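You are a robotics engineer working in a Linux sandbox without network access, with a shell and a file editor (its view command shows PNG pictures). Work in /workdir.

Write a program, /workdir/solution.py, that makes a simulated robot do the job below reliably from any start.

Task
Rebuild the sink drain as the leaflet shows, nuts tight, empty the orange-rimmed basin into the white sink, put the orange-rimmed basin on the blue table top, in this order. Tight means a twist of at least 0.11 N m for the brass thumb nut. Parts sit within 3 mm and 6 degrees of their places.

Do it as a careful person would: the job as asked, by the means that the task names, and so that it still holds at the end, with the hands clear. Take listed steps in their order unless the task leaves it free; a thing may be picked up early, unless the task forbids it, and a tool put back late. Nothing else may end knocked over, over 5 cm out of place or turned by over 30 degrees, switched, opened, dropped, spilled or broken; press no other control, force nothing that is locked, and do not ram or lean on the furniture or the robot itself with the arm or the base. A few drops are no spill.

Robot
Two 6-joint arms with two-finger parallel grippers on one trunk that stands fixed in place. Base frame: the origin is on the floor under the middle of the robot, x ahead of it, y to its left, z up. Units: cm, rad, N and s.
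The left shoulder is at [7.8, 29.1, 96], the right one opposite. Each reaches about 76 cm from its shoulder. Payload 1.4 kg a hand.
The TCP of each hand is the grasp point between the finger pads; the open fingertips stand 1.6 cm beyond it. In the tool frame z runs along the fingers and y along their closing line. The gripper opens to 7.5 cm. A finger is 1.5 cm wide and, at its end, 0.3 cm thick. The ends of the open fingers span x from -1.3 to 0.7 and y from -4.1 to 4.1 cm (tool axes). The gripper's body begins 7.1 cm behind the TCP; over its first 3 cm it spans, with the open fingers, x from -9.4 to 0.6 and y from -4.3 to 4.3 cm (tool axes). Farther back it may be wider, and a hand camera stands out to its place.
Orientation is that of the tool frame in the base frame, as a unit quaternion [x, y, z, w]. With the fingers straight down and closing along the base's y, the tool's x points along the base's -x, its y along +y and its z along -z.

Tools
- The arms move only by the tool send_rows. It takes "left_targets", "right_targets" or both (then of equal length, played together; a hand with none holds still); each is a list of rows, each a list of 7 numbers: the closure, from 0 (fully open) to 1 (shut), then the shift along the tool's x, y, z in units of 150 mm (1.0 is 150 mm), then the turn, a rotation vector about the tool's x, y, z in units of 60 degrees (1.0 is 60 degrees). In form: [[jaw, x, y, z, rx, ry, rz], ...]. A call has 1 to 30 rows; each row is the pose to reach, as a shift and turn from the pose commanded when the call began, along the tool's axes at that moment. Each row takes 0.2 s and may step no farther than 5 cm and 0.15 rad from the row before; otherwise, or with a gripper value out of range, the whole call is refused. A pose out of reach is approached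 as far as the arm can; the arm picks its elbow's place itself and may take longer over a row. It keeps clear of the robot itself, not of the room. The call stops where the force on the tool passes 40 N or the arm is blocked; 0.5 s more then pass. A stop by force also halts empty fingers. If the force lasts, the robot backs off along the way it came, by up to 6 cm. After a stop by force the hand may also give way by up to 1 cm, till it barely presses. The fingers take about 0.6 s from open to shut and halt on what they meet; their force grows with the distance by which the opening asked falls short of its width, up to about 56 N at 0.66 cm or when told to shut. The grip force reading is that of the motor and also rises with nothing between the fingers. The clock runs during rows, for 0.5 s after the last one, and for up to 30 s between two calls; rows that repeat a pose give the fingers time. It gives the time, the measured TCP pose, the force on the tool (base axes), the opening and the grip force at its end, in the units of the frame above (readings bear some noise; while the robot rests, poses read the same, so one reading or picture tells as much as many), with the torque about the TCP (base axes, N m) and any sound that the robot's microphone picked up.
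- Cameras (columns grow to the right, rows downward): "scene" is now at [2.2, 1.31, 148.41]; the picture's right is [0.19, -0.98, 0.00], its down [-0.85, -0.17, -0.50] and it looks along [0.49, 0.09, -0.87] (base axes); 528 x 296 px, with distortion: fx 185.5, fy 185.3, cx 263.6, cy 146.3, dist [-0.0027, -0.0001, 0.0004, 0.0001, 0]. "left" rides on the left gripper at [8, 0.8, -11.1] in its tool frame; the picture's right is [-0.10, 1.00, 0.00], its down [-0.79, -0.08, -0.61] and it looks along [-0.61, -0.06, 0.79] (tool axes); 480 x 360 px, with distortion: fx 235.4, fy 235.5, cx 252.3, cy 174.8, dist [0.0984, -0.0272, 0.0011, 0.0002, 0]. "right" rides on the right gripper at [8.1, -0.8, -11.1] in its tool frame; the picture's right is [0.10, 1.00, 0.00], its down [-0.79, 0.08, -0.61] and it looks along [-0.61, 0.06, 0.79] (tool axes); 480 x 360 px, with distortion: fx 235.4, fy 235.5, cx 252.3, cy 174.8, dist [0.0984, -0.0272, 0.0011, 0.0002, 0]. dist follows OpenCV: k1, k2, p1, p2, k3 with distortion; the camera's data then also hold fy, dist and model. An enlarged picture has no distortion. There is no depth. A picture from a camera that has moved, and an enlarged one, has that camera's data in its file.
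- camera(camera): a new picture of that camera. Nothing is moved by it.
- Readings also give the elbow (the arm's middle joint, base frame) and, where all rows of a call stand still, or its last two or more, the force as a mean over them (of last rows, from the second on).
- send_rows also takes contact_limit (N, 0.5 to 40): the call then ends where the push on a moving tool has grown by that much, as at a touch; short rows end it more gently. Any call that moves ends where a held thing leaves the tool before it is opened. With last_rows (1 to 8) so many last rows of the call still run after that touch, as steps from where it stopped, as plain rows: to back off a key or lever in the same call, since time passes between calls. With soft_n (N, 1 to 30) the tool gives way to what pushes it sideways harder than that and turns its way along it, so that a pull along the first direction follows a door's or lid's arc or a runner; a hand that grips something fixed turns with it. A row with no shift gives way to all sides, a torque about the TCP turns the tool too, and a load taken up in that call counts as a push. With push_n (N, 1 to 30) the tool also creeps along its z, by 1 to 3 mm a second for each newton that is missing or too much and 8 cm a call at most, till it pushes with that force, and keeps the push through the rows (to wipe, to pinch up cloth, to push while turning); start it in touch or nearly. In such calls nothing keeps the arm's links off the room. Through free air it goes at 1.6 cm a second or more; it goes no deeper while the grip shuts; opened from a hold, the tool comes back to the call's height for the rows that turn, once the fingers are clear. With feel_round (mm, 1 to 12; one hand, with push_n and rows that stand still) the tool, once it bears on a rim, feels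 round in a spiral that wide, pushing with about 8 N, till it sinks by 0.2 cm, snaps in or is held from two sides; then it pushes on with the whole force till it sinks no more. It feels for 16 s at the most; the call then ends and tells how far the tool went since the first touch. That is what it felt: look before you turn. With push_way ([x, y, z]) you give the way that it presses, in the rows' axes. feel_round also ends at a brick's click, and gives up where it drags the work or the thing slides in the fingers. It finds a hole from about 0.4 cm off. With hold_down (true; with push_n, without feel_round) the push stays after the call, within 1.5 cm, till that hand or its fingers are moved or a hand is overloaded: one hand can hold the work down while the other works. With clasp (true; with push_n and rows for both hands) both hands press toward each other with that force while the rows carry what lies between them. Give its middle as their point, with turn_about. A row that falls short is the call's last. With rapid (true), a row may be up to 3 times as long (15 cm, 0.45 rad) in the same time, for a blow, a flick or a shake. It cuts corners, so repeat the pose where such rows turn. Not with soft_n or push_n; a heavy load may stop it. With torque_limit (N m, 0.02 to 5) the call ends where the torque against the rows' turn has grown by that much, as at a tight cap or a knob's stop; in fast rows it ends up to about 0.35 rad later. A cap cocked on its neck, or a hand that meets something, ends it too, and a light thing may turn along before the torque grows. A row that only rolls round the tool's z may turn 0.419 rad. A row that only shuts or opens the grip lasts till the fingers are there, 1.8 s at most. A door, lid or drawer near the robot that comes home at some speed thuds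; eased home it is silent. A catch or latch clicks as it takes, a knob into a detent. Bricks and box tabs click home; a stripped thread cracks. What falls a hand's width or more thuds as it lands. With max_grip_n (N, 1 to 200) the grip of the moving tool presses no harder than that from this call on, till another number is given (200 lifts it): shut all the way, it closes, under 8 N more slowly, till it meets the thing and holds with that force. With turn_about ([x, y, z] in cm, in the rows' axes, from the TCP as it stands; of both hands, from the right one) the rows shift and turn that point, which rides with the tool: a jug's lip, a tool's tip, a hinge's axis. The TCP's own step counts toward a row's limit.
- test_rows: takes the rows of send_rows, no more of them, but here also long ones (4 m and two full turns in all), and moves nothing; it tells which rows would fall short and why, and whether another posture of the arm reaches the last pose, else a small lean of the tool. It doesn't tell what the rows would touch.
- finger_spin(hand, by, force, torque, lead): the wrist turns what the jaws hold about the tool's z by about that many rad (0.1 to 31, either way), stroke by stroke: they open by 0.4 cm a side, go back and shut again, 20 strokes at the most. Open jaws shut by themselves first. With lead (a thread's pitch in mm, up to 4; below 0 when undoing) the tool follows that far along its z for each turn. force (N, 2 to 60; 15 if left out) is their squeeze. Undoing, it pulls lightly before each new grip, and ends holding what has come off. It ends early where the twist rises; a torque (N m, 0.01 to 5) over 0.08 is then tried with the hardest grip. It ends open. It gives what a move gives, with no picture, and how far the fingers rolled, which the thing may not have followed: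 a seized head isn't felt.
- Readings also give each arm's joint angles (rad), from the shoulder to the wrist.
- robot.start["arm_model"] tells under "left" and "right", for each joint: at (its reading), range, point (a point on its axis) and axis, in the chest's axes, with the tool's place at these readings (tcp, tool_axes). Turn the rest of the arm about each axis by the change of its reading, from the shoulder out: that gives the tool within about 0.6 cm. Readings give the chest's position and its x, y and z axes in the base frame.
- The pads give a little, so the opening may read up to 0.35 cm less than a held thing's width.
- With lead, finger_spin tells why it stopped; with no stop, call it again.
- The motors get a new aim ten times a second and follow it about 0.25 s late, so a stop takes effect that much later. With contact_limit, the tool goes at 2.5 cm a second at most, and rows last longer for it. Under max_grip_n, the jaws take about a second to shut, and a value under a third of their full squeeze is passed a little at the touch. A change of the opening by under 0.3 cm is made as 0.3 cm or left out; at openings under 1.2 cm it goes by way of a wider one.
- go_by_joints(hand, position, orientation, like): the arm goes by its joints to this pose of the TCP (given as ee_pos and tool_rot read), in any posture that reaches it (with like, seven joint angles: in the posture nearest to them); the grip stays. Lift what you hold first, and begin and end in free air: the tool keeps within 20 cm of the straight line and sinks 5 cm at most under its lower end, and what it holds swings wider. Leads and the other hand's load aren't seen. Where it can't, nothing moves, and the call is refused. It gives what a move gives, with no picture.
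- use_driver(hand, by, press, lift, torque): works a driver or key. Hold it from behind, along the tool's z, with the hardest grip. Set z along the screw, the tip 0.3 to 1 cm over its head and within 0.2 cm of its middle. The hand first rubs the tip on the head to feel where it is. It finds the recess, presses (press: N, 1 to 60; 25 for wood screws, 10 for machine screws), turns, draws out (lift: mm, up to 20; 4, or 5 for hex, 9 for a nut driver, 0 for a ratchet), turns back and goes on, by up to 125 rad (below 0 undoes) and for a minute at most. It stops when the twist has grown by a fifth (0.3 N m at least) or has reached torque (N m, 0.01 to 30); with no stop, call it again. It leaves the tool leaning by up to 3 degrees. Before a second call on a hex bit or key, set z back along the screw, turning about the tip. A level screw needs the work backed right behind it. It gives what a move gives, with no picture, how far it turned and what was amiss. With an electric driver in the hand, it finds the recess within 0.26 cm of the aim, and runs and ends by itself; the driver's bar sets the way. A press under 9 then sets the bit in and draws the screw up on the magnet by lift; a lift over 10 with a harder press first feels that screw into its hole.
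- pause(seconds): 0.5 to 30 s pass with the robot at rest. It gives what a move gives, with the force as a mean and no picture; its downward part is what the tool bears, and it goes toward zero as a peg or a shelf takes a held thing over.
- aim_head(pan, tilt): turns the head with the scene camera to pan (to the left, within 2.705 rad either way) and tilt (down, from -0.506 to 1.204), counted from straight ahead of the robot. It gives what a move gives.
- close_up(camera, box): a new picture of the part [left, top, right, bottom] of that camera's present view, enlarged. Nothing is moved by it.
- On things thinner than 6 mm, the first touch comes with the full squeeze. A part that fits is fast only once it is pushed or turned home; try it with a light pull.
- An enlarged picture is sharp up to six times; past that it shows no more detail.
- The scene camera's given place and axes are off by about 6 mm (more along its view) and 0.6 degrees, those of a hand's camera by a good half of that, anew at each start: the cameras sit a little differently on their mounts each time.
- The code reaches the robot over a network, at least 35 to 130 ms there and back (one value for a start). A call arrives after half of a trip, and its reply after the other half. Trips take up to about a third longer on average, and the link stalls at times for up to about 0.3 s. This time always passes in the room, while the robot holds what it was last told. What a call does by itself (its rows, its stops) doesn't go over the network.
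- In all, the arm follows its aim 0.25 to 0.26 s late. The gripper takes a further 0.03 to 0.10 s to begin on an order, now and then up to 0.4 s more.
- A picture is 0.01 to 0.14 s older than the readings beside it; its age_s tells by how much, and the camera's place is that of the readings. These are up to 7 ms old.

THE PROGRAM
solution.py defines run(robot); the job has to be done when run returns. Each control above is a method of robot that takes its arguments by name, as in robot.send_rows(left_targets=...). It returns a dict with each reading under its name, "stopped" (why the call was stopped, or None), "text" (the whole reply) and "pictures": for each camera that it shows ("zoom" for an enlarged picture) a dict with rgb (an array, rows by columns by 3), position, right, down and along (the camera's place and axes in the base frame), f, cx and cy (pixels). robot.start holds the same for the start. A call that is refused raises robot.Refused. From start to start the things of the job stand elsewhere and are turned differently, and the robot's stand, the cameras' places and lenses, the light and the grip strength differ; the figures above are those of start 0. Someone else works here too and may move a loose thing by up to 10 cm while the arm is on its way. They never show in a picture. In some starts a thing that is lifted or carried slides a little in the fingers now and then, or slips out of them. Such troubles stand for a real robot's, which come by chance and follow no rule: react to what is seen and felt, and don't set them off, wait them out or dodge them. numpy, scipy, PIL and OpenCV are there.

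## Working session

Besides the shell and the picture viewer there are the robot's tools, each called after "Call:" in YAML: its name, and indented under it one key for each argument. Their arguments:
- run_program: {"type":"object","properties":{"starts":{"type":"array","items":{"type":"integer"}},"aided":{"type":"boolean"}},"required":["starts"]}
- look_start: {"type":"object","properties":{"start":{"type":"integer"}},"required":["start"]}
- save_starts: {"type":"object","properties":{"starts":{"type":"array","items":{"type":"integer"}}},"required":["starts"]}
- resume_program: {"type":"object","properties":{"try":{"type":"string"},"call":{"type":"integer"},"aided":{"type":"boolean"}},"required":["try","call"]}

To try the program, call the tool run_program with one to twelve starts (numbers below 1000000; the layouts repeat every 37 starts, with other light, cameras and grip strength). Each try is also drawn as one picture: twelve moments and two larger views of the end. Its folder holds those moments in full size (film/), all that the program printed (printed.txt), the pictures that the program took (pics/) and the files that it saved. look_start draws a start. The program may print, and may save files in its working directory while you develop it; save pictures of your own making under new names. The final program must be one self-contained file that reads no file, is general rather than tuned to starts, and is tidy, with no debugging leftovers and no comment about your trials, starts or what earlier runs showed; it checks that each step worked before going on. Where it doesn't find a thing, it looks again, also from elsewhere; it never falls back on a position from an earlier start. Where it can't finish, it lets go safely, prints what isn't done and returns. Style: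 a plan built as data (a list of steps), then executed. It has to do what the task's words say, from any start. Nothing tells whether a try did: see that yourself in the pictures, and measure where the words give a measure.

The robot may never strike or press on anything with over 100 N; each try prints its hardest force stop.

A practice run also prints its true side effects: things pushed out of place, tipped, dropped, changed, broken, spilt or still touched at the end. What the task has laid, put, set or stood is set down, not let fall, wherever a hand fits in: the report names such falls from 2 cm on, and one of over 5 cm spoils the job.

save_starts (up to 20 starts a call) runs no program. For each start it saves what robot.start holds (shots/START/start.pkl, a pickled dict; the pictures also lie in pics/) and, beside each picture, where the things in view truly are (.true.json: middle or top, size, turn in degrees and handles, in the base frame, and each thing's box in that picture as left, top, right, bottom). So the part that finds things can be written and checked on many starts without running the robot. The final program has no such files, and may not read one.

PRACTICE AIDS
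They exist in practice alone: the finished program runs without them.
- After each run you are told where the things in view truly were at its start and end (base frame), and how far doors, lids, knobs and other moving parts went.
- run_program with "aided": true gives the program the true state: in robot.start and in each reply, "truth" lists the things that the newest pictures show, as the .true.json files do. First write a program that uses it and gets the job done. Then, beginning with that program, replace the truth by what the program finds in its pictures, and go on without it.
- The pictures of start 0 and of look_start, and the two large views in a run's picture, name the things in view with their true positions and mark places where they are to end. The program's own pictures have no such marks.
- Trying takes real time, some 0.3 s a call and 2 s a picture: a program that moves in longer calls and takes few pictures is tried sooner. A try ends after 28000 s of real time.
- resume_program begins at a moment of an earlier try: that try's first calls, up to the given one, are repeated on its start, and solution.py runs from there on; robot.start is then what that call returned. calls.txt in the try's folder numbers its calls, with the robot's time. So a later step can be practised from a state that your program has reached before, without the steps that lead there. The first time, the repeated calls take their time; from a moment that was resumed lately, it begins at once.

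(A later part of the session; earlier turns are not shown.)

```bash
cd /workdir/dev; ls; wc -l src/*.py; cat src/a_base.py
```

```text
a1.py
a2.py
a3.py
a4.py
a5.py
a6.py
a7.py
ana.py
b1.py
b2.py
b3.py
b4.py
b5.py
b6.py
b7.py
b8.py
b9.py
build.sh
c1.py
cases16.pkl
cm.py
d1.py
d2.py
d3.py
d4.py
d5.py
d6.py
dbg.py
e1.py
e10.py
e11.py
e2.py
e3.py
e4.py
e5.py
e6.py
e7.py
e8.py
e9.py
f1.py
f2.pkl
f2.py
f3.pkl
f3.py
f4.py
fake.py
fr.py
g1.py
g10.py
g11.py
g12.py
g13.py
g14.py
g15.py
g16.py
g17.py
g18.py
g19.py
g2.py
g20.py
g21.py
g22.py
g23.py
g3.py
g4.py
g5.py
g6.py
g7.py
g8.py
g9.py
h1.pkl
h1.py
h2.py
h3.py
h4.py
i1.pkl
i1.py
i2.py
i3.py
i4.py
i5.py
i6.py
i7.py
i7.txt
j1.py
j2.py
j3.py
j4.py
j5.py
j6.py
j7.py
j8.py
k1.py
k2.py
k3.py
k4.py
k5.py
k6.py
kin.py
lib0.py
lib1.py
lip.py
mk.sh
mm.py
mont.py
n1.py
nutscan.py
off.py
prog.py
pud.py
pud2.py
q.py
res.py
rz.py
s1.py
s2.py
s3.py
s4.py
s5.py
s6.py
s7.py
s8.py
sol_v56.py
sol_v67.py
src
src_old1
src_old2
src_old3
src_old4
src_old5
src_old6
src_old7
src_old8
src_old9
src_v56
src_v59
src_v65
src_v67
st_basin.py
st_x.py
sx.py
t1.py
t10.py
t11.py
t12.py
t13.py
t2.py
t20.py
t21.py
t3.py
t4.py
t5.py
t6.py
t7.py
t8.py
t9.py
t_drag.py
t_tip.py
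t_tip2.py
th.py
tidy1.py
unused.py
vis0.py
vis1.py
wrap.py
   356 src/a_base.py
   426 src/b_vision.py
   231 src/c_hand.py
   303 src/d_site.py
   810 src/e_parts.py
   259 src/f_basin.py
    50 src/g_plan.py
  2435 total
"""Rebuild a sink drain from its loose parts, then empty a basin into the sink.

Lengths are in cm and angles in rad, in the robot's base frame.  The arms do not stand where they
are read to, so each is first calibrated on the drain with its own camera, and every grip and fit
is aimed by matching the known circles of the parts to the edges in that camera's pictures.
"""
from dataclasses import dataclass
from functools import lru_cache

import cv2
import numpy as np
from scipy.optimize import least_squares
from scipy.spatial import ConvexHull
from scipy.spatial.transform import Rotation

# ------------------------------------------------------------------ the workplace

TABLE_Z = 74.0
RIM_Z = 74.4
FLOOR_Z = 67.0                          # of the sink, level with the drain's flange
SINK_INNER = np.array([19.3, 15.2])     # half sizes about the drain
SINK_OUTER = np.array([21.3, 17.2])
TABLE_FRONT, TABLE_BACK, TABLE_SIDE = 24.0, 45.0, 64.0      # the top's edges, from the drain
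TAP = np.array([15.0, -6.0, 27.0])      # the spout's end, from the drain
FLANGE_RADIUS = 5.6
BORE = [(4.82, 0.0), (3.05, -0.6), (2.6, -2.85)]        # radius and height of the drain's steps
CUP_MOUTH = (1.76, -3.7)                # the same of the seated trap cup's rim
MIDDLE = np.zeros(3)                    # places in the drain, from its middle
STUDS = np.array([[0.0, 3.9, 0.0], [0.0, -3.9, 0.0]])
STUD_TOP = 1.05
BALL_RADIUS = 1.08
BASIN_RADIUS, BASIN_HEIGHT = 16.0, 11.6
UP = np.array([0.0, 0.0, 1.0])


@dataclass(frozen=True)
class Part:
    """A part's size, how it is gripped and where it belongs.  Heights are those of its foot."""
    radius: float
    height: float
    entry: float        # over the sink's floor, where it begins to go in
    seat: float         # over the sink's floor, in the finished drain
    drop: float         # how far above its seat it may be let go, where the fingers get no deeper
    ends: float         # how far above its foot the fingers end
    touch: float        # how far above their ends they touch it
    free_gap: float
    grip_gap: float     # wider than the free gap for a part that is gripped from inside
    back: float = 0.0   # how far it is gripped from the fingers' middle toward their lower corner
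    press: float = 0.0  # how much lower the fingers are sent, so that they bear on the ground

    @property
    def hollow(self):
        return self.grip_gap > self.free_gap


PARTS = {
    "cup": Part(2.25, 4.0, -0.3, -7.7, 1.5, 3.0, 1.0, 0.6, 2.45),
    "fallen cup": Part(2.25, 4.0, 0.0, 0.0, 0.0, 2.0, 0.9, 6.2, 3.7),
    "ball": Part(1.1, 2.2, -0.3, -7.3, 4.3, 0.85, 0.25, 3.6, 1.6),
    "ring": Part(2.9, 0.8, -0.3, -2.85, 0.8, 0.36, 0.44, 1.6, 4.3, press=0.35),
    "funnel": Part(2.9, 3.4, -0.3, -4.75, 2.4, 3.0, 0.2, 6.6, 5.3, back=0.25),
    "sieve": Part(2.9, 1.5, -0.3, -2.35, 1.8, 1.1, 0.2, 6.6, 5.3, back=0.25),
    "grate": Part(4.7, 2.2, STUD_TOP, -0.5, 0.2, 1.0, 0.5, 3.0, 0.6),
    "nut": Part(0.9, 1.4, STUD_TOP, 0.3, 0.2, 0.6, 0.35, 3.2, 1.15),
}


class Trouble(Exception):
    """A step did not work out."""


# ------------------------------------------------------------------ geometry

def rot_x(a):
    c, s = np.cos(a), np.sin(a)
    return np.array([[1, 0, 0], [0, c, -s], [0, s, c]])


def rot_y(a):
    c, s = np.cos(a), np.sin(a)
    return np.array([[c, 0, s], [0, 1, 0], [-s, 0, c]])


def rot_z(a):
    c, s = np.cos(a), np.sin(a)
    return np.array([[c, -s, 0], [s, c, 0], [0, 0, 1]])


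def turn(vector):
    return cv2.Rodrigues(np.asarray(vector, float))[0]


def turn_of(matrix):
    return Rotation.from_matrix(matrix).as_rotvec()


def norm(v):
    return float(np.linalg.norm(v))


def unit(v):
    return np.asarray(v, float) / np.linalg.norm(v, axis=-1, keepdims=True)


def wrap(angle, period=2 * np.pi):
    return (angle + period / 2) % period - period / 2


def ramp(x, zero, one):
    return np.clip((x - zero) / (one - zero), 0, 1)


def swing(a, b):
    """The smallest rotation that takes direction a to direction b."""
    axis = np.cross(a, b)
    return turn(axis / max(norm(axis), 1e-12) * np.arctan2(norm(axis), a @ b))


def circle(radius, z=0.0, n=48):
    a = np.arange(n) * 2 * np.pi / n
    return np.c_[radius * np.cos(a), radius * np.sin(a), np.full(n, z)]


def drum(place, radius, height, n=12):
    """Points round the foot and the top of an upright cylinder."""
    return place + np.vstack([circle(radius, 0, n), circle(radius, height, n)])


def level_distance(points, place):
    return np.linalg.norm((np.asarray(points) - place)[..., :2], axis=-1)


class Pose:
    """A place p and axes R."""

    def __init__(self, p=(0, 0, 0), R=None):
        self.p = np.array(p, float)
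        self.R = np.eye(3) if R is None else np.array(R, float)

    def __matmul__(self, other):
        return Pose(self.p + self.R @ other.p, self.R @ other.R)

    def __call__(self, points):
        return np.asarray(points, float) @ self.R.T + self.p

    def inverse(self):
        return Pose(-self.R.T @ self.p, self.R.T)

    def shifted(self, by):
        return Pose(self.p + by, self.R)

    def turned(self, R, about):
        return Pose(about + R @ (self.p - about), R @ self.R)

    def steps_to(self, other, length, angle):
        """Even steps to another pose, none longer or turning more than given."""
        shift, rotation = other.p - self.p, turn_of(other.R @ self.R.T)
        count = int(max(norm(shift) / length, norm(rotation) / angle)) + 1
        shares = np.arange(1, count) / count
        return [Pose(self.p + shift * share, turn(rotation * share) @ self.R) for share in shares] + [other]

    @property
    def axis(self):
        return self.R[:, 2]

    @property
    def tilt(self):
        return float(np.arccos(np.clip(self.R[2, 2], -1, 1)))

    @property
    def yaw(self):
        return float(np.arctan2(self.R[1, 0], self.R[0, 0]))

    def with_yaw(self, yaw):
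        return Pose(self.p, swing(UP, self.axis) @ rot_z(yaw))


# ------------------------------------------------------------------ kinematics

SIDE = {"left": 1, "right": -1}
JOINT_LOW = np.array([-2.583, -1.536, 0.035, -1.536, 0.035, -2.059])
JOINT_HIGH = np.array([3.019, 2.059, 3.054, 1.536, 3.107, 2.059])
JOINT_GIVE = np.array([1 / 80] * 3 + [1 / 10] * 3)      # rad for each N m
SHOULDER_OUT = 2.0
UPPER_ARM = 26.4
FOREARM = np.array([24.5, 0.0, 6.0])
WRIST_LINK = 7.4
WRIST_TO_TCP = np.array([-4.4, 0.0, -16.63])
FINGERS_DOWN = np.diag([-1.0, 1.0, -1.0])
STRAIGHT_ELBOW = np.arctan2(FOREARM[2], FOREARM[0])


def arm_root(side):
    return np.array([6.0, 30.0 * side, 96.0])


def chain(side, q):
    """The joints' places and axes, and the tool's pose, at joint angles q."""
    R = rot_z(-side * q[0])
    points = [arm_root(side)]
    points.append(points[-1] + SHOULDER_OUT * R[:, 0])
    points.append(points[-1] + R @ rot_y(q[1]) @ (UPPER_ARM * UP))
    points.append(points[-1] + R @ rot_y(q[1] + q[2] - np.pi / 2) @ FOREARM)
    axes = [-side * UP, R[:, 1], R[:, 1], R[:, 1]]
    R = R @ rot_y(q[1] + q[2] + q[3] - np.pi)
    points += [points[-1] - WRIST_LINK * R[:, 2]] * 2
    axes.append(side * R[:, 0])
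    R = R @ rot_x(side * (q[4] - np.pi / 2))
    axes.append(side * R[:, 2])
    R = R @ rot_z(side * q[5])
    return np.array(points), np.array(axes), Pose(points[-1] + R @ WRIST_TO_TCP, R @ FINGERS_DOWN)


def wrist_points(side, q):
    """The middles of the wrist's motors."""
    points, axes, _ = chain(side, q)
    return np.array([points[3], points[4], points[4] + 5.0 * side * axes[4]])


def forward(side, q):
    return chain(side, q)[2]


def inverse(side, pose):
    """The joint angles that give the tool this pose, or None."""
    R = pose.R @ FINGERS_DOWN
    wrist = pose.p - R @ WRIST_TO_TCP - arm_root(side)
    heading = np.arctan2(wrist[1], wrist[0])
    R = rot_z(-heading) @ R
    pitch, roll, spin = np.arctan2(R[0, 2], R[2, 2]), np.arcsin(np.clip(-R[1, 2], -1, 1)), np.arctan2(R[1, 0], R[1, 1])
    out = np.hypot(wrist[0], wrist[1]) - SHOULDER_OUT + WRIST_LINK * np.sin(pitch)
    up = wrist[2] + WRIST_LINK * np.cos(pitch)
    fore = norm(FOREARM)
    cosine = (out ** 2 + up ** 2 - UPPER_ARM ** 2 - fore ** 2) / (2 * UPPER_ARM * fore)
    if abs(cosine) > 1:
        return None
    bend = np.arccos(cosine)
    shoulder = np.arctan2(out, up) - np.arctan2(fore * np.sin(bend), UPPER_ARM + fore * cosine)
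    elbow = bend + STRAIGHT_ELBOW
    return np.array([-side * heading, shoulder, elbow, pitch + np.pi - shoulder - elbow,
                     side * roll + np.pi / 2, side * spin])


def joint_room(q):
    """How far the joints are from their ends and the elbow from being straight."""
    if q is None:
        return -1.0
    return float(min((q - JOINT_LOW).min(), (JOINT_HIGH - q).min(), 0.5 * (q[2] - STRAIGHT_ELBOW - 0.15)))


def weight_moments(side, q):
    """Roughly what the arm's own weight loads each joint with, in N m."""
    points, axes, tool = chain(side, q)
    places = np.array([points[1], (points[1] + points[2]) / 2, (points[2] + points[3]) / 2, points[3], points[4],
                       (2 * points[4] + tool.p) / 3])
    masses = np.array([0.0, 1.4, 1.0, 0.45, 0.4, 0.8])
    beyond = np.cumsum(masses[::-1])[::-1]
    lever = np.cumsum((masses[:, None] * places)[::-1], 0)[::-1] - beyond[:, None] * points
    return 0.098 * (lever[:, 0] * axes[:, 1] - lever[:, 1] * axes[:, 0])


def hand_axes(heading, lean):
    """Fingers down, closing across the heading, their tips leaning along it."""
    return rot_z(heading) @ rot_y(-lean) @ FINGERS_DOWN


def heading_of(pose):
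    return float(np.arctan2(-pose.R[0, 1], pose.R[1, 1]))


# ------------------------------------------------------------------ the gripper's shape

FULL_GAP = 7.5
TIP = np.array([0.0, 0.0, 1.6])         # middle of the fingers' ends, in the tool frame
FINGER_SECTIONS = [(1.6, -0.65, 0.7, 0.3), (0.1, -2.05, 0.71, 0.5), (-0.9, -2.95, 0.72, 0.72),
                   (-3.4, -5.3, 0.78, 1.6), (-6.7, -9.5, 0.85, 2.4)]        # z, x from, x to, thickness


def finger_corners(gap, which):
    return np.array([[x, which * (gap / 2 + t), z] for z, x0, x1, thick in FINGER_SECTIONS
                     for x in (x0, x1) for t in (0, thick)])


@lru_cache(None)
def hand_solids(gap):
    """The fingers and the gripper's body as convex solids: rows of planes, in the tool frame."""
    body = [[x, y, z] for x in (-9.6, 0.9) for y in (-6.5, 6.5) for z in (-6.7, -16.0)]
    solids = [np.array(body)]
    for which in (-1, 1):
        corners = finger_corners(gap, which)
        solids += [corners[:12], corners[8:]]
    return [ConvexHull(s).equations for s in solids]


def hidden_by(solids, eye, points):
    """Which points are hidden from the eye by one of the convex solids."""
    hidden = np.zeros(len(points), bool)
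    for planes in solids:
        start = planes[:, :3] @ eye + planes[:, 3] - 0.04
        slope = (points - eye) @ planes[:, :3].T
        reach = -start / np.where(np.abs(slope) < 1e-9, 1e-9, slope)
        enter = np.where(slope < 0, reach, -np.inf).max(1)
        leave = np.where(slope >= 0, reach, np.inf).min(1)
        hidden |= (enter < leave) & (enter < 1) & (leave > 0)
    return hidden


def drum_solid(pose, radius, height):
    return ConvexHull(pose(drum(0.0, radius, height))).equations


@lru_cache(None)
def finger_points(gap):
    """Points along the fingers' edges, in the tool frame."""
    points = []
    for which in (-1, 1):
        corners = finger_corners(gap, which).reshape(-1, 4, 3)
        points += [a + share * (b - a) for a, b in zip(corners, corners[1:]) for share in (0, 0.2, 0.4, 0.6, 0.8)]
    return np.vstack(points)


BODY_POINTS = np.array([[x, y, z] for x in (-9.6, -4.4, 0.9) for y in (-6.5, -3, 0, 3, 6.5) for z in (-6.7, -9.5)]
                       + [[8 + x, y, z - 11.1] for x, z in ((1.5, 0), (-1.5, 0), (0, 1.4)) for y in (-2.1, 0, 2.1)])
HAND_POINTS = np.vstack([finger_points(4.0)[::3], BODY_POINTS])
CHEST = np.array([16.2, 43.1, 85.7])    # front, side and top of the beam that carries the arms


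def body_clearance(pose):
    """How far the hand keeps from the robot's chest and shoulders."""
    points = pose(HAND_POINTS)
    shoulder = arm_root(np.sign(pose.p[1]))
    return float(min((np.abs(points) - CHEST).max(1).min(),
                     np.maximum(level_distance(points, shoulder) - 5.5, points[:, 2] - 101.0).min()))


def past_chest(eye, point):
    """How far a point lies beyond what the chest hides from an eye."""
    if eye[0] > CHEST[0] or abs(eye[1] + point[1]) / 2 > CHEST[1] + 3:
        return 9.0
    return float(point[0] - CHEST[0] - (CHEST[0] - eye[0]) * (CHEST[2] - point[2]) / max(eye[2] - CHEST[2], 0.5))


def finger_middle(lean, height):
    """How far the middle of a leaning finger lies ahead of its end, at a height above that end."""
    c, s = np.cos(lean), np.sin(lean)
    back = -(0.7 + s * height) / c
    front = 0.65 * c + (0.93 * c - s) * max(0.0, height - 0.65 * s) / (c + 0.93 * s)
    return (back + front) / 2


def grip_pose(kind, heading, lean):
    """The tool's pose on an upright part, from that part's foot."""
    part = PARTS[kind]
    ends = max(part.ends + 2.4 * max(0.0, part.touch - 0.5) * max(0.0, -lean), 0.12 + 0.7 * abs(np.sin(lean)))
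    ahead = -finger_middle(lean, max(0.1, part.touch + part.ends - ends))
    return Pose(ahead * rot_z(heading)[:, 0] + ends * UP, hand_axes(heading, lean)) @ Pose(-TIP - (part.back, 0, 0))
```

```bash
cd /workdir/dev; cat src/c_hand.py
```

```text
# ------------------------------------------------------------------ an arm with its hand and camera

class Hand:
    """Moves one arm in true coordinates, and learns how these differ from its readings."""

    # joint zeros, shift of the whole arm, give under weight, camera's shift and turn
    SPREAD = np.r_[0.03, 0.03, 0.03, 0.06, 0.06, 0.08, [2.0] * 3, 0.002, 0.003, 0.01, 0.01, [0.4] * 3, [0.006] * 3]

    def __init__(self, link, name):
        self.link, self.name, self.side = link, name, SIDE[name]
        self.errors = np.zeros(len(self.SPREAD))
        self.mount = self.reading().inverse() @ View(link.first["pictures"][name]).read
        self.white = None
        self.sightings = []
        self.tip_in_camera = None
        self.closure = float(np.clip(1 - self.gap / FULL_GAP, 0, 1))
        self.load = self.held = None            # what it holds, and that thing's pose in the tool frame
        self.failed = []                        # poses at which the work on the present part went wrong
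        self.command = self.aim = self.reading()
        self.goal = self.pose()
        self.lag = np.zeros(3)                  # added to the commanded place, to make up for friction

    # ---- readings and the model

    def reading(self):
        last = self.link.last
        return Pose(last[self.name + "_ee_pos"], Rotation.from_quat(last[self.name + "_tool_rot"]).as_matrix())

    @property
    def gap(self):
        return float(self.link.last[self.name + "_finger_gap"])

    def joints(self):
        return np.delete(np.array(self.link.last[self.name + "_joint angles"], float), 2)

    def joints_at(self, reading):
        """Joint angles for a pose near the present one, also where the elbow is nearly straight."""
        q = self.joints()
        for _ in range(4):
            points, axes, pose = chain(self.side, q)
            jacobian = np.vstack([np.cross(axes, pose.p - points).T, 20 * axes.T])
            miss = np.r_[reading.p - pose.p, 20 * turn_of(reading.R @ pose.R.T)]
            q = q + np.linalg.solve(jacobian.T @ jacobian + 0.01 * np.eye(6), jacobian.T @ miss)
        return q

    def joint_errors(self, moments, errors):
        return errors[:6] + np.r_[0, errors[9:13] * moments[1:5], 0]

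    def true_pose(self, q, errors=None, moments=None):
        errors = self.errors if errors is None else errors
        moments = weight_moments(self.side, q) if moments is None else moments
        return forward(self.side, q + self.joint_errors(moments, errors)).shifted(errors[6:9])

    def true_mount(self, errors=None):
        errors = self.errors if errors is None else errors
        return Pose(self.mount.p + errors[13:16], turn(errors[16:19]) @ self.mount.R)

    def pose(self):
        return self.true_pose(self.joints_at(self.reading()))

    def joints_for(self, pose):
        q = inverse(self.side, pose.shifted(-self.errors[6:9]))
        return None if q is None else q - self.joint_errors(weight_moments(self.side, q), self.errors)

    def room(self, pose):
        """Above 0 where the arm can take the pose; about 0.3 is ample."""
        q = self.joints_for(pose)
        room = joint_room(q)
        if room < -0.1 or pose.p[0] > 38:
            return room
        return min(room, (body_clearance(forward(self.side, q)) - 0.5) / 10)

    def bearing(self, point):
        """The heading from the arm's root to a point."""
        x, y, _ = point - arm_root(self.side)
        return float(np.arctan2(y, x))

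    # ---- pictures and calibration

    def look(self, around=None):
        """A picture of the hand's camera; enlarged round some points, if given."""
        if around is None:
            view = View(self.link.picture(self.name), self.white)
        else:
            whole = View(self.link.first["pictures"][self.name])
            whole.camera = self.pose() @ self.true_mount()
            view = View(self.link.picture(self.name, whole.box_round(around, 4.0)), self.white)
        view.joints = self.joints_at(view.read @ self.mount.inverse())
        view.solids = hand_solids(round(self.gap, 1))
        view.tool = self.true_pose(view.joints)
        view.camera = view.tool @ self.true_mount()
        return view

    def find_tips(self):
        """Measure where the fingers' ends are for the camera, from two openings.  True if these agree."""
        seen = []
        for gap in (2.0, FULL_GAP):
            self.set_gap(gap, rows=3)
            view = self.look(self.pose()([[0.7, y, z] for y in (-4.8, 4.8) for z in (3.5, -1.0)]))
            for which in (-1, 1):
                end = finger_corner(view, which, self.gap)
                if end is None:
                    return False
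                seen.append((which, self.gap, (end - view.middle) / view.focal))

        def misses(x):
            ends = np.array([x[:3] + self.mount.R.T @ [0.7, which * (gap / 2 + x[3]), 0.0]
                             for which, gap, _ in seen])
            slant = np.array([[0, which * gap / 2 * x[4]] for which, gap, _ in seen])
            return np.r_[(ends[:, :2] + slant - ends[:, 2:] * [ray for *_, ray in seen]).ravel(), (x[3] - 0.3) * 0.1]

        found = least_squares(misses, np.r_[self.mount.inverse()(TIP), 0.3, 0.0])
        if np.abs(found.fun).max() > 0.04 or norm(self.mount(found.x[:3]) - TIP) > 1.6:
            return False
        self.tip_in_camera = found.x[:3]
        return True

    def note(self, view, drain, studs):
        """Keep a sighting of the drain, with the direction of its studs if they were seen."""
        unmodelled = np.diag([0.12, 0.12, 0.12, 0.006, 0.006]) ** 2
        covariance = np.linalg.inv(drain.weight / 4 + np.diag([1e-3, 1e-3, 1e-3, 1.0, 1.0])) + unmodelled
        whiten = np.diag([0.0] * 5 + [0.0 if studs is None else 100.0])
        whiten[:5, :5] = np.linalg.inv(np.linalg.cholesky(covariance))
        seen = view.camera.inverse() @ drain.pose.with_yaw(0.0 if studs is None else studs - np.pi / 2)
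        self.sightings.append((view.joints, weight_moments(self.side, view.joints), seen, whiten))

    def calibrate(self, drain):
        """Fit the arm's errors to all sightings so far."""
        home = inverse(self.side, Pose([35.0, 15.0 * self.side, 85.0], FINGERS_DOWN))
        home_moments, home_place = weight_moments(self.side, home), forward(self.side, home).p

        def misses(x):
            errors = x * self.SPREAD
            mount = self.true_mount(errors)
            out = [x, (self.true_pose(home, errors, home_moments).p - home_place) / [1.6, 1.6, 0.6]]
            if self.tip_in_camera is not None:
                out.append((mount(self.tip_in_camera) - TIP) / 0.01)
            for q, moments, seen, whiten in self.sightings:
                thing = self.true_pose(q, errors, moments) @ mount @ seen
                out.append(whiten @ np.r_[thing.p - drain, -thing.axis[1], thing.axis[0], thing.yaw])
            return np.concatenate(out)

        self.errors = least_squares(misses, self.errors / self.SPREAD, loss="soft_l1", f_scale=2.0,
                                    max_nfev=15).x * self.SPREAD
        self.goal = self.pose()

    # ---- moving

    def send(self, readings, **options):
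        """Send poses, given as they should read, to the arm.  True if none was cut short."""
        commands = [self.command]
        for self.aim in readings:
            commands += commands[-1].steps_to(self.aim.shifted(self.lag), 4.8, 0.145)
        for first in range(1, len(commands), 30):
            steps = [self.command.inverse() @ command for command in commands[first:first + 30]]
            rows = [[self.closure] + np.r_[step.p / 15, turn_of(step.R) * 3 / np.pi].tolist() for step in steps]
            reply = self.link.call("send_rows", **{self.name + "_targets": rows}, **options)
            if reply["stopped"] or "out of reach" in reply["text"]:
                self.command = self.aim = self.reading()
                self.goal, self.lag = self.pose(), np.zeros(3)
                return False
            self.command = commands[first + len(steps) - 1]
        return True

    def reading_for(self, pose):
        q = self.joints_for(pose)
        if q is None:
            raise Trouble("a pose is out of the %s arm's reach" % self.name)
        return forward(self.side, q)

    def follow(self, poses, speed, rest=0, **options):
        """Go through true poses on straight lines, at speed cm/s."""
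        readings = [self.aim]
        for pose in poses:
            readings += readings[-1].steps_to(self.reading_for(pose), 0.2 * speed, min(0.13, 0.015 * speed))
        self.goal = poses[-1]
        return self.send(readings[1:] + readings[-1:] * rest, **options)

    def move(self, pose, speed=12.0, rest=0, **options):
        return self.follow([pose], speed, rest, **options)

    def way_to(self, pose):
        """The poses that the hand passes when all joints turn evenly to a pose."""
        start, end = self.joints_at(self.aim), self.joints_for(pose)
        if joint_room(end) < -0.05:
            raise Trouble("a pose is out of the %s arm's reach" % self.name)
        count = int(max(np.abs(end - start).max() / 0.08, norm(pose.p - self.goal.p) / 2.5)) + 1
        return [self.true_pose(start + (end - start) * k / count) for k in range(1, count)] + [pose]

    def creep(self, pose, point=TIP, gain=(0.5, 0.5, 0.5)):
        """A short step to a pose; what a point of the hand then falls short goes into the next command."""
        if not self.move(pose, 2.5):
            raise Trouble("the %s hand was stopped" % self.name)
        miss = pose(point) - self.pose()(point)
        self.lag += np.clip(miss, -0.6, 0.6) * gain
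        return miss

    def ask_gap(self, gap):
        """Give the fingers a new opening with the next move."""
        self.closure = float(np.clip(1 - gap / FULL_GAP, 0, 1))

    def set_gap(self, gap, rows=2, **options):
        self.ask_gap(gap)
        return self.send([self.aim] * rows, **options)

    def holds(self):
        """Whether something keeps the fingers from the opening that was asked for."""
        return self.load is not None and abs(self.gap - FULL_GAP * (1 - self.closure)) > 0.17


class Link:
    """The robot, with its latest readings."""

    def __init__(self, robot):
        self.robot, self.first, self.last = robot, robot.start, robot.start

    def call(self, control, **arguments):
        try:
            reply = getattr(self.robot, control)(**arguments)
        except self.robot.Refused as refusal:
            raise Trouble("%s was refused: %s" % (control, refusal)) from None
        if "left_ee_pos" in reply:
            self.last = reply
        return reply

    def picture(self, camera, box=None):
        if box is None:
            return self.call("camera", camera=camera)["pictures"][camera]
        return self.call("close_up", camera=camera, box=box)["pictures"]["zoom"]
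```

```bash
cd /workdir/dev; cat src/d_site.py
```

```text
# ------------------------------------------------------------------ the robot at the sink

class Site:
    """The robot, and what it has learnt about where things are."""

    def __init__(self, robot):
        self.link = Link(robot)
        self.hands = {name: Hand(self.link, name) for name in SIDE}
        self.drain = self.white = self.leaflet = self.basin = self.overview = None
        self.loose = []                 # (kind, foot) of the parts that stand about
        self.fitted = []                # kinds of the parts that are in the drain
        self.basin_way = []             # the poses that the basin has passed since it was gripped
        self.water = USUAL_WATER        # the weight of what it holds, in N

    def other(self, hand):
        return self.hands["right" if hand.name == "left" else "left"]

    # ---- keeping clear

    def in_sink(self, points):
        """How far points lie inside the sink's walls."""
        return (SINK_INNER - np.abs(np.asarray(points)[..., :2] - self.drain[:2])).min(-1)

    def before_leaflet(self, points):
        foot = np.full(len(points), self.drain[0] + SINK_OUTER[0] + 1.0)
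        if self.leaflet is not None:
            line = np.polyval(self.leaflet, points[:, 1])
            foot = np.where(points[:, 1] > self.drain[1] + SINK_OUTER[1], line, np.maximum(line, foot))
        foot = np.where(points[:, 1] > self.drain[1], foot + 0.3 * (points[:, 2] - TABLE_Z), self.drain[0] + TABLE_BACK)
        return foot - points[:, 0]

    def off_furniture(self, points):
        """How far points keep from the sink's walls and rim, and from the leaflet."""
        inside = self.in_sink(points)
        walls = np.max([inside, SINK_INNER[0] - SINK_OUTER[0] - inside, points[:, 2] - RIM_Z], 0)
        return float(np.minimum(walls, self.before_leaflet(points)).min())

    def off_tap(self, points):
        off = points - self.drain - TAP
        off = np.c_[np.minimum(off[:, 0], 0), off[:, 1], off[:, 2] - np.clip(off[:, 2], 0, 6)]
        return float(np.linalg.norm(off, axis=1).min())

    def off_ground(self, points):
        return float((points[:, 2] - np.where(self.in_sink(points) > 0, FLOOR_Z, TABLE_Z)).min())

    def off_parts(self, points, but=None):
        """How far points keep from the loose parts, but for the one at a given place."""
        return min((float(np.maximum(level_distance(points, foot) - PARTS[kind].radius,
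                                     points[:, 2] - foot[2] - PARTS[kind].height).min())
                    for kind, foot in self.loose if but is None or level_distance(foot, but) > 1.0), default=9.0)

    def off_basin(self, points):
        if self.basin is None:
            return 9.0
        return float(np.maximum(level_distance(points, self.basin) - BASIN_RADIUS,
                                points[:, 2] - TABLE_Z - BASIN_HEIGHT).min())

    def clearance(self, pose, gap, but=None):
        """How far the hand keeps from all that is known, the ground under its fingers aside."""
        body = pose(BODY_POINTS)
        points = np.vstack([pose(finger_points(gap)), body])
        return min(self.off_furniture(points), self.off_ground(body), self.off_parts(points, but),
                   self.off_basin(points) - 0.8)

    def wrist_clearance(self, hand, pose):
        """How far the wrist and the gripper's body keep from the tall things, at a pose within reach."""
        points, body = wrist_points(hand.side, hand.joints_for(pose)) + hand.errors[6:9], pose(BODY_POINTS)
        return min(self.off_tap(points) - 8.0, self.off_tap(body) - 6.0, self.before_leaflet(points).min() - 3.5,
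                   self.off_basin(points) - 4.5, self.off_basin(body) - 1.3)

    def bore_clearance(self, pose, gap):
        """How far the fingers keep from the drain's steps, and from its studs."""
        points = pose(finger_points(gap)) - self.drain
        steps = min(np.maximum(radius - level_distance(points, 0.0), points[:, 2] - z).min() for radius, z in BORE)
        studs = pose.inverse()(self.drain + STUDS + STUD_TOP * UP)
        return float(steps), min(float((studs @ s[:, :3].T + s[:, 3]).max(1).min()) for s in hand_solids(gap)) - 0.25

    def roof(self, points, margin):
        """The heights that points must keep on their way."""
        heights = np.where(self.in_sink(points) > 2.0, FLOOR_Z + 1.0, RIM_Z) + margin
        for kind, foot in self.loose:
            near = level_distance(points, foot) < PARTS[kind].radius + 2.5
            heights[near] = np.maximum(heights[near], foot[2] + PARTS[kind].height + 3.0)
        at_basin = points[:, 1] < self.drain[1] - SINK_INNER[1] - 1
        if self.basin is not None:
            at_basin |= level_distance(points, self.basin) < BASIN_RADIUS + 2.0
        heights[at_basin] = TABLE_Z + BASIN_HEIGHT + 3.0
        at_chest = (np.abs(points[:, :2]) < CHEST[:2] + 2.0).all(1)
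        heights[at_chest] = np.maximum(heights[at_chest], CHEST[2] + 2.0)
        return heights

    # ---- getting about

    def raised(self, hand, pose, height):
        """The pose with the fingers' ends at a height at least, drawn in as the arm's reach or the tap demands."""
        pose = pose.shifted(UP * max(0.0, height - pose(TIP)[2]))
        inward = -rot_z(hand.bearing(pose.p))[:, 0]
        ways = [(d, 0.0) for d in np.arange(0, 16, 0.25)] + [(d, a) for a in (0.1, 0.2, 0.3, 0.45) for d in (0, 3, 6)]
        choices = (pose.turned(turn(np.cross(UP, inward) * lean), pose(TIP)).shifted(d * inward) for d, lean in ways)
        return next((choice for choice in choices
                     if joint_room(hand.joints_for(choice)) > 0 and self.wrist_clearance(hand, choice) > 0), pose)

    def upright_way(self, hand, pose, heights):
        count = int(abs(heights[1] - heights[0]) / 2) + 2
        return [self.raised(hand, pose, z) for z in np.linspace(*heights, count)[1:]]

    def rise(self, hand, height):
        if height > hand.goal(TIP)[2] + 0.05:
            hand.follow(self.upright_way(hand, hand.goal, (hand.goal(TIP)[2], height)), 8.0)

    def way_over(self, hand, pose):
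        """Poses that lead to a pose over all that stands in between, no higher than they need."""
        shape, margin = HAND_POINTS, 5.0
        if hand.load is not None:
            part = PARTS[hand.load]
            shape, margin = np.vstack([shape, hand.held(drum(0.0, part.radius, part.height))]), 3.0
        poses = [hand.goal] + hand.way_to(pose)
        if len(poses) < 6 and level_distance(pose(TIP), hand.goal(TIP)) < 3:
            return poses[1:]
        needs = [p(TIP)[2] + (self.roof(p(shape), margin) - p(shape)[:, 2]).max() for p in poses]
        heights = [max(needs[max(0, k - 1):k + 2] + [p(TIP)[2]]) for k, p in enumerate(poses)]
        return (self.upright_way(hand, poses[0], (poses[0](TIP)[2], heights[0]))
                + [self.raised(hand, p, z) for p, z in zip(poses[1:], heights[1:])]
                + self.upright_way(hand, pose, (heights[-1], pose(TIP)[2])))

    def travel(self, hand, pose, speed=14.0, alone=True):
        if alone:
            self.park(self.other(hand))
        hand.lag = np.zeros(3)
        for _ in range(3):
            arrived = hand.follow(self.way_over(hand, pose), speed)
            if hand.load is not None and not hand.holds():
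                raise Trouble("the %s slipped out of the fingers" % hand.load)
            if arrived:
                return
            speed = 9.0
        raise Trouble("the %s arm did not get where it should" % hand.name)

    def park(self, hand):
        """Swing an arm aside, out of the head's view and the other arm's way."""
        heading = 1.15 * hand.side
        pose = Pose(arm_root(hand.side) + 24 * rot_z(heading)[:, 0] + 2 * UP, hand_axes(heading, 0.0))
        if norm(hand.goal.p - pose.p) < 3:
            return
        if self.drain is None:
            hand.follow(hand.way_to(pose), 20.0)
        else:
            self.travel(hand, pose, 20.0, alone=False)

    def view_pose(self, hand, point, heading, elevation, distance, above=0.25):
        """The hand's pose from which its camera sees a point, an angle above the picture's middle."""
        sight = rot_z(heading) @ [np.cos(elevation), 0, -np.sin(elevation)]
        R = hand_axes(heading, np.pi / 2 - elevation + above - np.arccos(hand.mount.axis[2]))
        return Pose(point - distance * sight - R @ hand.mount.p, R)

    def go_to_see(self, hand, point, turned, elevation, distance):
        """Point the hand's camera at a point, as nearly in the given way as the arm can.  True if it can."""
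        bearing = hand.bearing(point)
        choices = (self.view_pose(hand, point, bearing + turned * share, elevation - lower, distance + farther)
                   for share in (1, 0.75, 0.5, 0.25, 0) for lower in (0, 0.1, 0.2, -0.2, -0.4) for farther in (0, 3, 6))
        return self.go_to_first(hand, choices)

    def go_to_first(self, hand, poses):
        """Bring the hand to rest at the first of the poses that it can freely take.  True if there is one."""
        pose = next((p for p in poses if hand.room(p) > 0.08 and self.clearance(p, FULL_GAP) > 2.0
                     and self.wrist_clearance(hand, p) > 0.5), None)
        if pose is not None:
            self.travel(hand, pose)
            hand.move(pose, rest=2)
        return pose is not None

    def go_above(self, point):
        """Bring a hand's camera as steeply over a point as the arms allow.  Gives that hand."""
        for slants in ((0.0, 0.1), (0.2,), (0.3, 0.4)):
            for hand in sorted(self.hands.values(), key=lambda hand: norm(hand.goal.p - point)):
                views = [self.view_pose(hand, point, hand.bearing(point) + turned, 1.4, 23.0, 0.42)
                         for turned in (0, 0.5, -0.5, 1, -1, 1.4, -1.4, 1.7, -1.7)]
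                choices = (view.turned(turn(-slant * rot_z(hand.bearing(point))[:, 1]), point)
                           for slant in slants for view in views)
                if self.go_to_first(hand, choices):
                    return hand
        raise Trouble("no hand can look straight down on the part")

    # ---- looking about

    def enlarged(self, points):
        """A picture of the head's camera, enlarged round some points."""
        if self.overview is None:
            self.overview = View(self.link.picture("scene"))
        return View(self.link.picture("scene", self.overview.box_round(points)), self.white)

    def head_view(self, xs, ys, zs):
        """An enlarged picture of a box, with both arms out of the way."""
        for hand in self.hands.values():
            self.park(hand)
        return self.enlarged([[x, y, z] for x in xs for y in ys for z in zs])

    def parts_in(self, view):
        """The loose parts that a picture shows on the table and on the sink's floor, as (kind, foot)."""
        found, middle = [], self.drain[:2]
        table = grid(middle - (TABLE_FRONT + 1, SINK_OUTER[1] + 6), middle + (30, TABLE_SIDE), TABLE_Z, 0.25)
        floor = grid(middle - SINK_INNER - 4, middle + SINK_INNER + 4, FLOOR_Z, 0.25)
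        through = floor + (view.camera.p - floor) * (RIM_Z - FLOOR_Z) / (view.camera.p[2] - FLOOR_Z)
        on_table = (self.in_sink(table) < 0.3) & (self.before_leaflet(table.reshape(-1, 3)) > 0).reshape(len(table), -1)
        on_floor = (self.in_sink(floor) > 0) & (self.in_sink(through) > 0) & (level_distance(floor, self.drain) > 7.0)
        zones = [(table, on_table), (floor, on_floor)]
        for kind in ("grate", "sieve", "funnel", "cup", "ring", "ball", "nut"):
            scores = [patch_scores(view, kind, places) * allowed for places, allowed in zones]
            for _ in range((2 if kind == "nut" else 1) - self.fitted.count(kind)):
                for other, foot in found:
                    for (places, _), score in zip(zones, scores):
                        score[level_distance(places, foot) < PARTS[other].radius + 0.9] = 0
                foot, score = max((best_patch(places, score) for (places, _), score in zip(zones, scores)),
                                  key=lambda patch: patch[1])
                if score > 0.5:
                    found.append((kind, foot))
        return found

    def basin_in(self, view):
        """The foot of the basin that a picture shows on the table, or None."""
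        places = grid(self.drain[:2] - (45, 85), self.drain[:2] + (50, 10), TABLE_Z, 0.5)
        foot, score = best_patch(places, patch_scores(view, "basin", places))
        if score < 0.3:
            return None
        found = fit(view, "basin", fit(view, "basin", Pose(foot), 0.8, 0.02).pose, 0.4, 0.02)
        stands = found.good() and found.pose.tilt < 0.1 and abs(found.pose.p[2] - TABLE_Z) < 3.5
        return found.pose.p if stands else None

    def sight_basin(self):
        """See where the basin stands now.  True if it is seen."""
        for reach in (0, 15):
            xs, ys = self.drain[:2, None] + [[-25 - reach, 28 + reach], [-68, -15 + reach]]
            foot = self.basin_in(self.head_view(xs, ys, [TABLE_Z, TABLE_Z + BASIN_HEIGHT]))
            if foot is not None:
                self.basin = np.r_[foot[:2], TABLE_Z]
                return True
        return False

    def survey(self):
        """See where the basin and the loose parts are now."""
        self.sight_basin()
        view = self.head_view(self.drain[0] + np.array([-25, 27]), self.drain[1] + np.array([-18, 65]), [TABLE_Z])
        if self.leaflet is None:
            self.leaflet = find_leaflet(view, self.drain)
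        self.loose = self.parts_in(view)

    def misses(self, kind):
        """Whether a part of this kind is neither fitted nor known to stand about."""
        return [other for other, _ in self.loose].count(kind) + self.fitted.count(kind) < (2 if kind == "nut" else 1)

    def search(self, kind):
        """Look for a part with the left hand's camera, where the head's may not see it."""
        hand = self.hands["left"]
        for x, y, z in ((-16, 26, TABLE_Z), (-14, 48, TABLE_Z), (8, 44, TABLE_Z), (8, 24, TABLE_Z), (-8, 0, FLOOR_Z)):
            if self.go_to_see(hand, np.r_[self.drain[:2] + (x, y), z], 0.6 * np.sign(x), 1.15, 30.0):
                seen = [(other, foot) for other, foot in self.parts_in(hand.look()) if other == kind]
                if seen:
                    self.loose += seen
                    return


def find_drain(site):
    for pan, tilt in ((0.15, 1.0), (-0.2, 0.9), (0.5, 0.9)):
        site.link.call("aim_head", pan=pan, tilt=tilt)
        site.overview = None
        view = site.head_view((22, 68), (-28, 24), [FLOOR_Z])
        found = find_flange(view, (45.0, -2.0), 22.0)
        if found is not None:
            view.balance(found[1])
            flange = fit(view, "drain", Pose(found[0]), (0.6, 0.6, 0.02), 0.01)
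            if flange.good():
                site.drain, site.white = np.r_[flange.pose.p[:2], FLOOR_Z], found[1]
                return site.survey()
    raise Trouble("the drain was not found")


def calibrate(site, name):
    """Look at the drain from several sides, and at the own fingers, to learn an arm's errors."""
    hand = site.hands[name]
    for way in ((0.0, 0.85, 28), (0.9, 0.95, 24), (-0.9, 0.95, 24), (0.0, 0.7, 19), (0.4, 0.7, 22), (-0.4, 0.8, 30)):
        if not site.go_to_see(hand, site.drain, *way):
            continue
        rough = not hand.sightings
        view = hand.look(site.drain + circle(13.0 if rough else 7.5))
        spot = find_flange(view, site.drain, 7.0 if rough else 4.0)
        if spot is None:
            continue
        if hand.white is None:
            hand.white = spot[1]
            view.balance(hand.white)
        flange = fit(view, "drain", fit(view, "drain", Pose(spot[0]), 0.9, 0.05).pose, 0.9, 0.05)
        if not flange.good(0.7, 0.5):
            continue
        if hand.tip_in_camera is None:
            hand.find_tips()
        hand.note(view, flange, find_studs(view, flange.pose))
        hand.calibrate(site.drain)
        if len(hand.sightings) >= 4 and hand.tip_in_camera is not None:
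            return
    if len(hand.sightings) < 2 or hand.tip_in_camera is None:
        raise Trouble("the %s arm could not be calibrated" % name)
```

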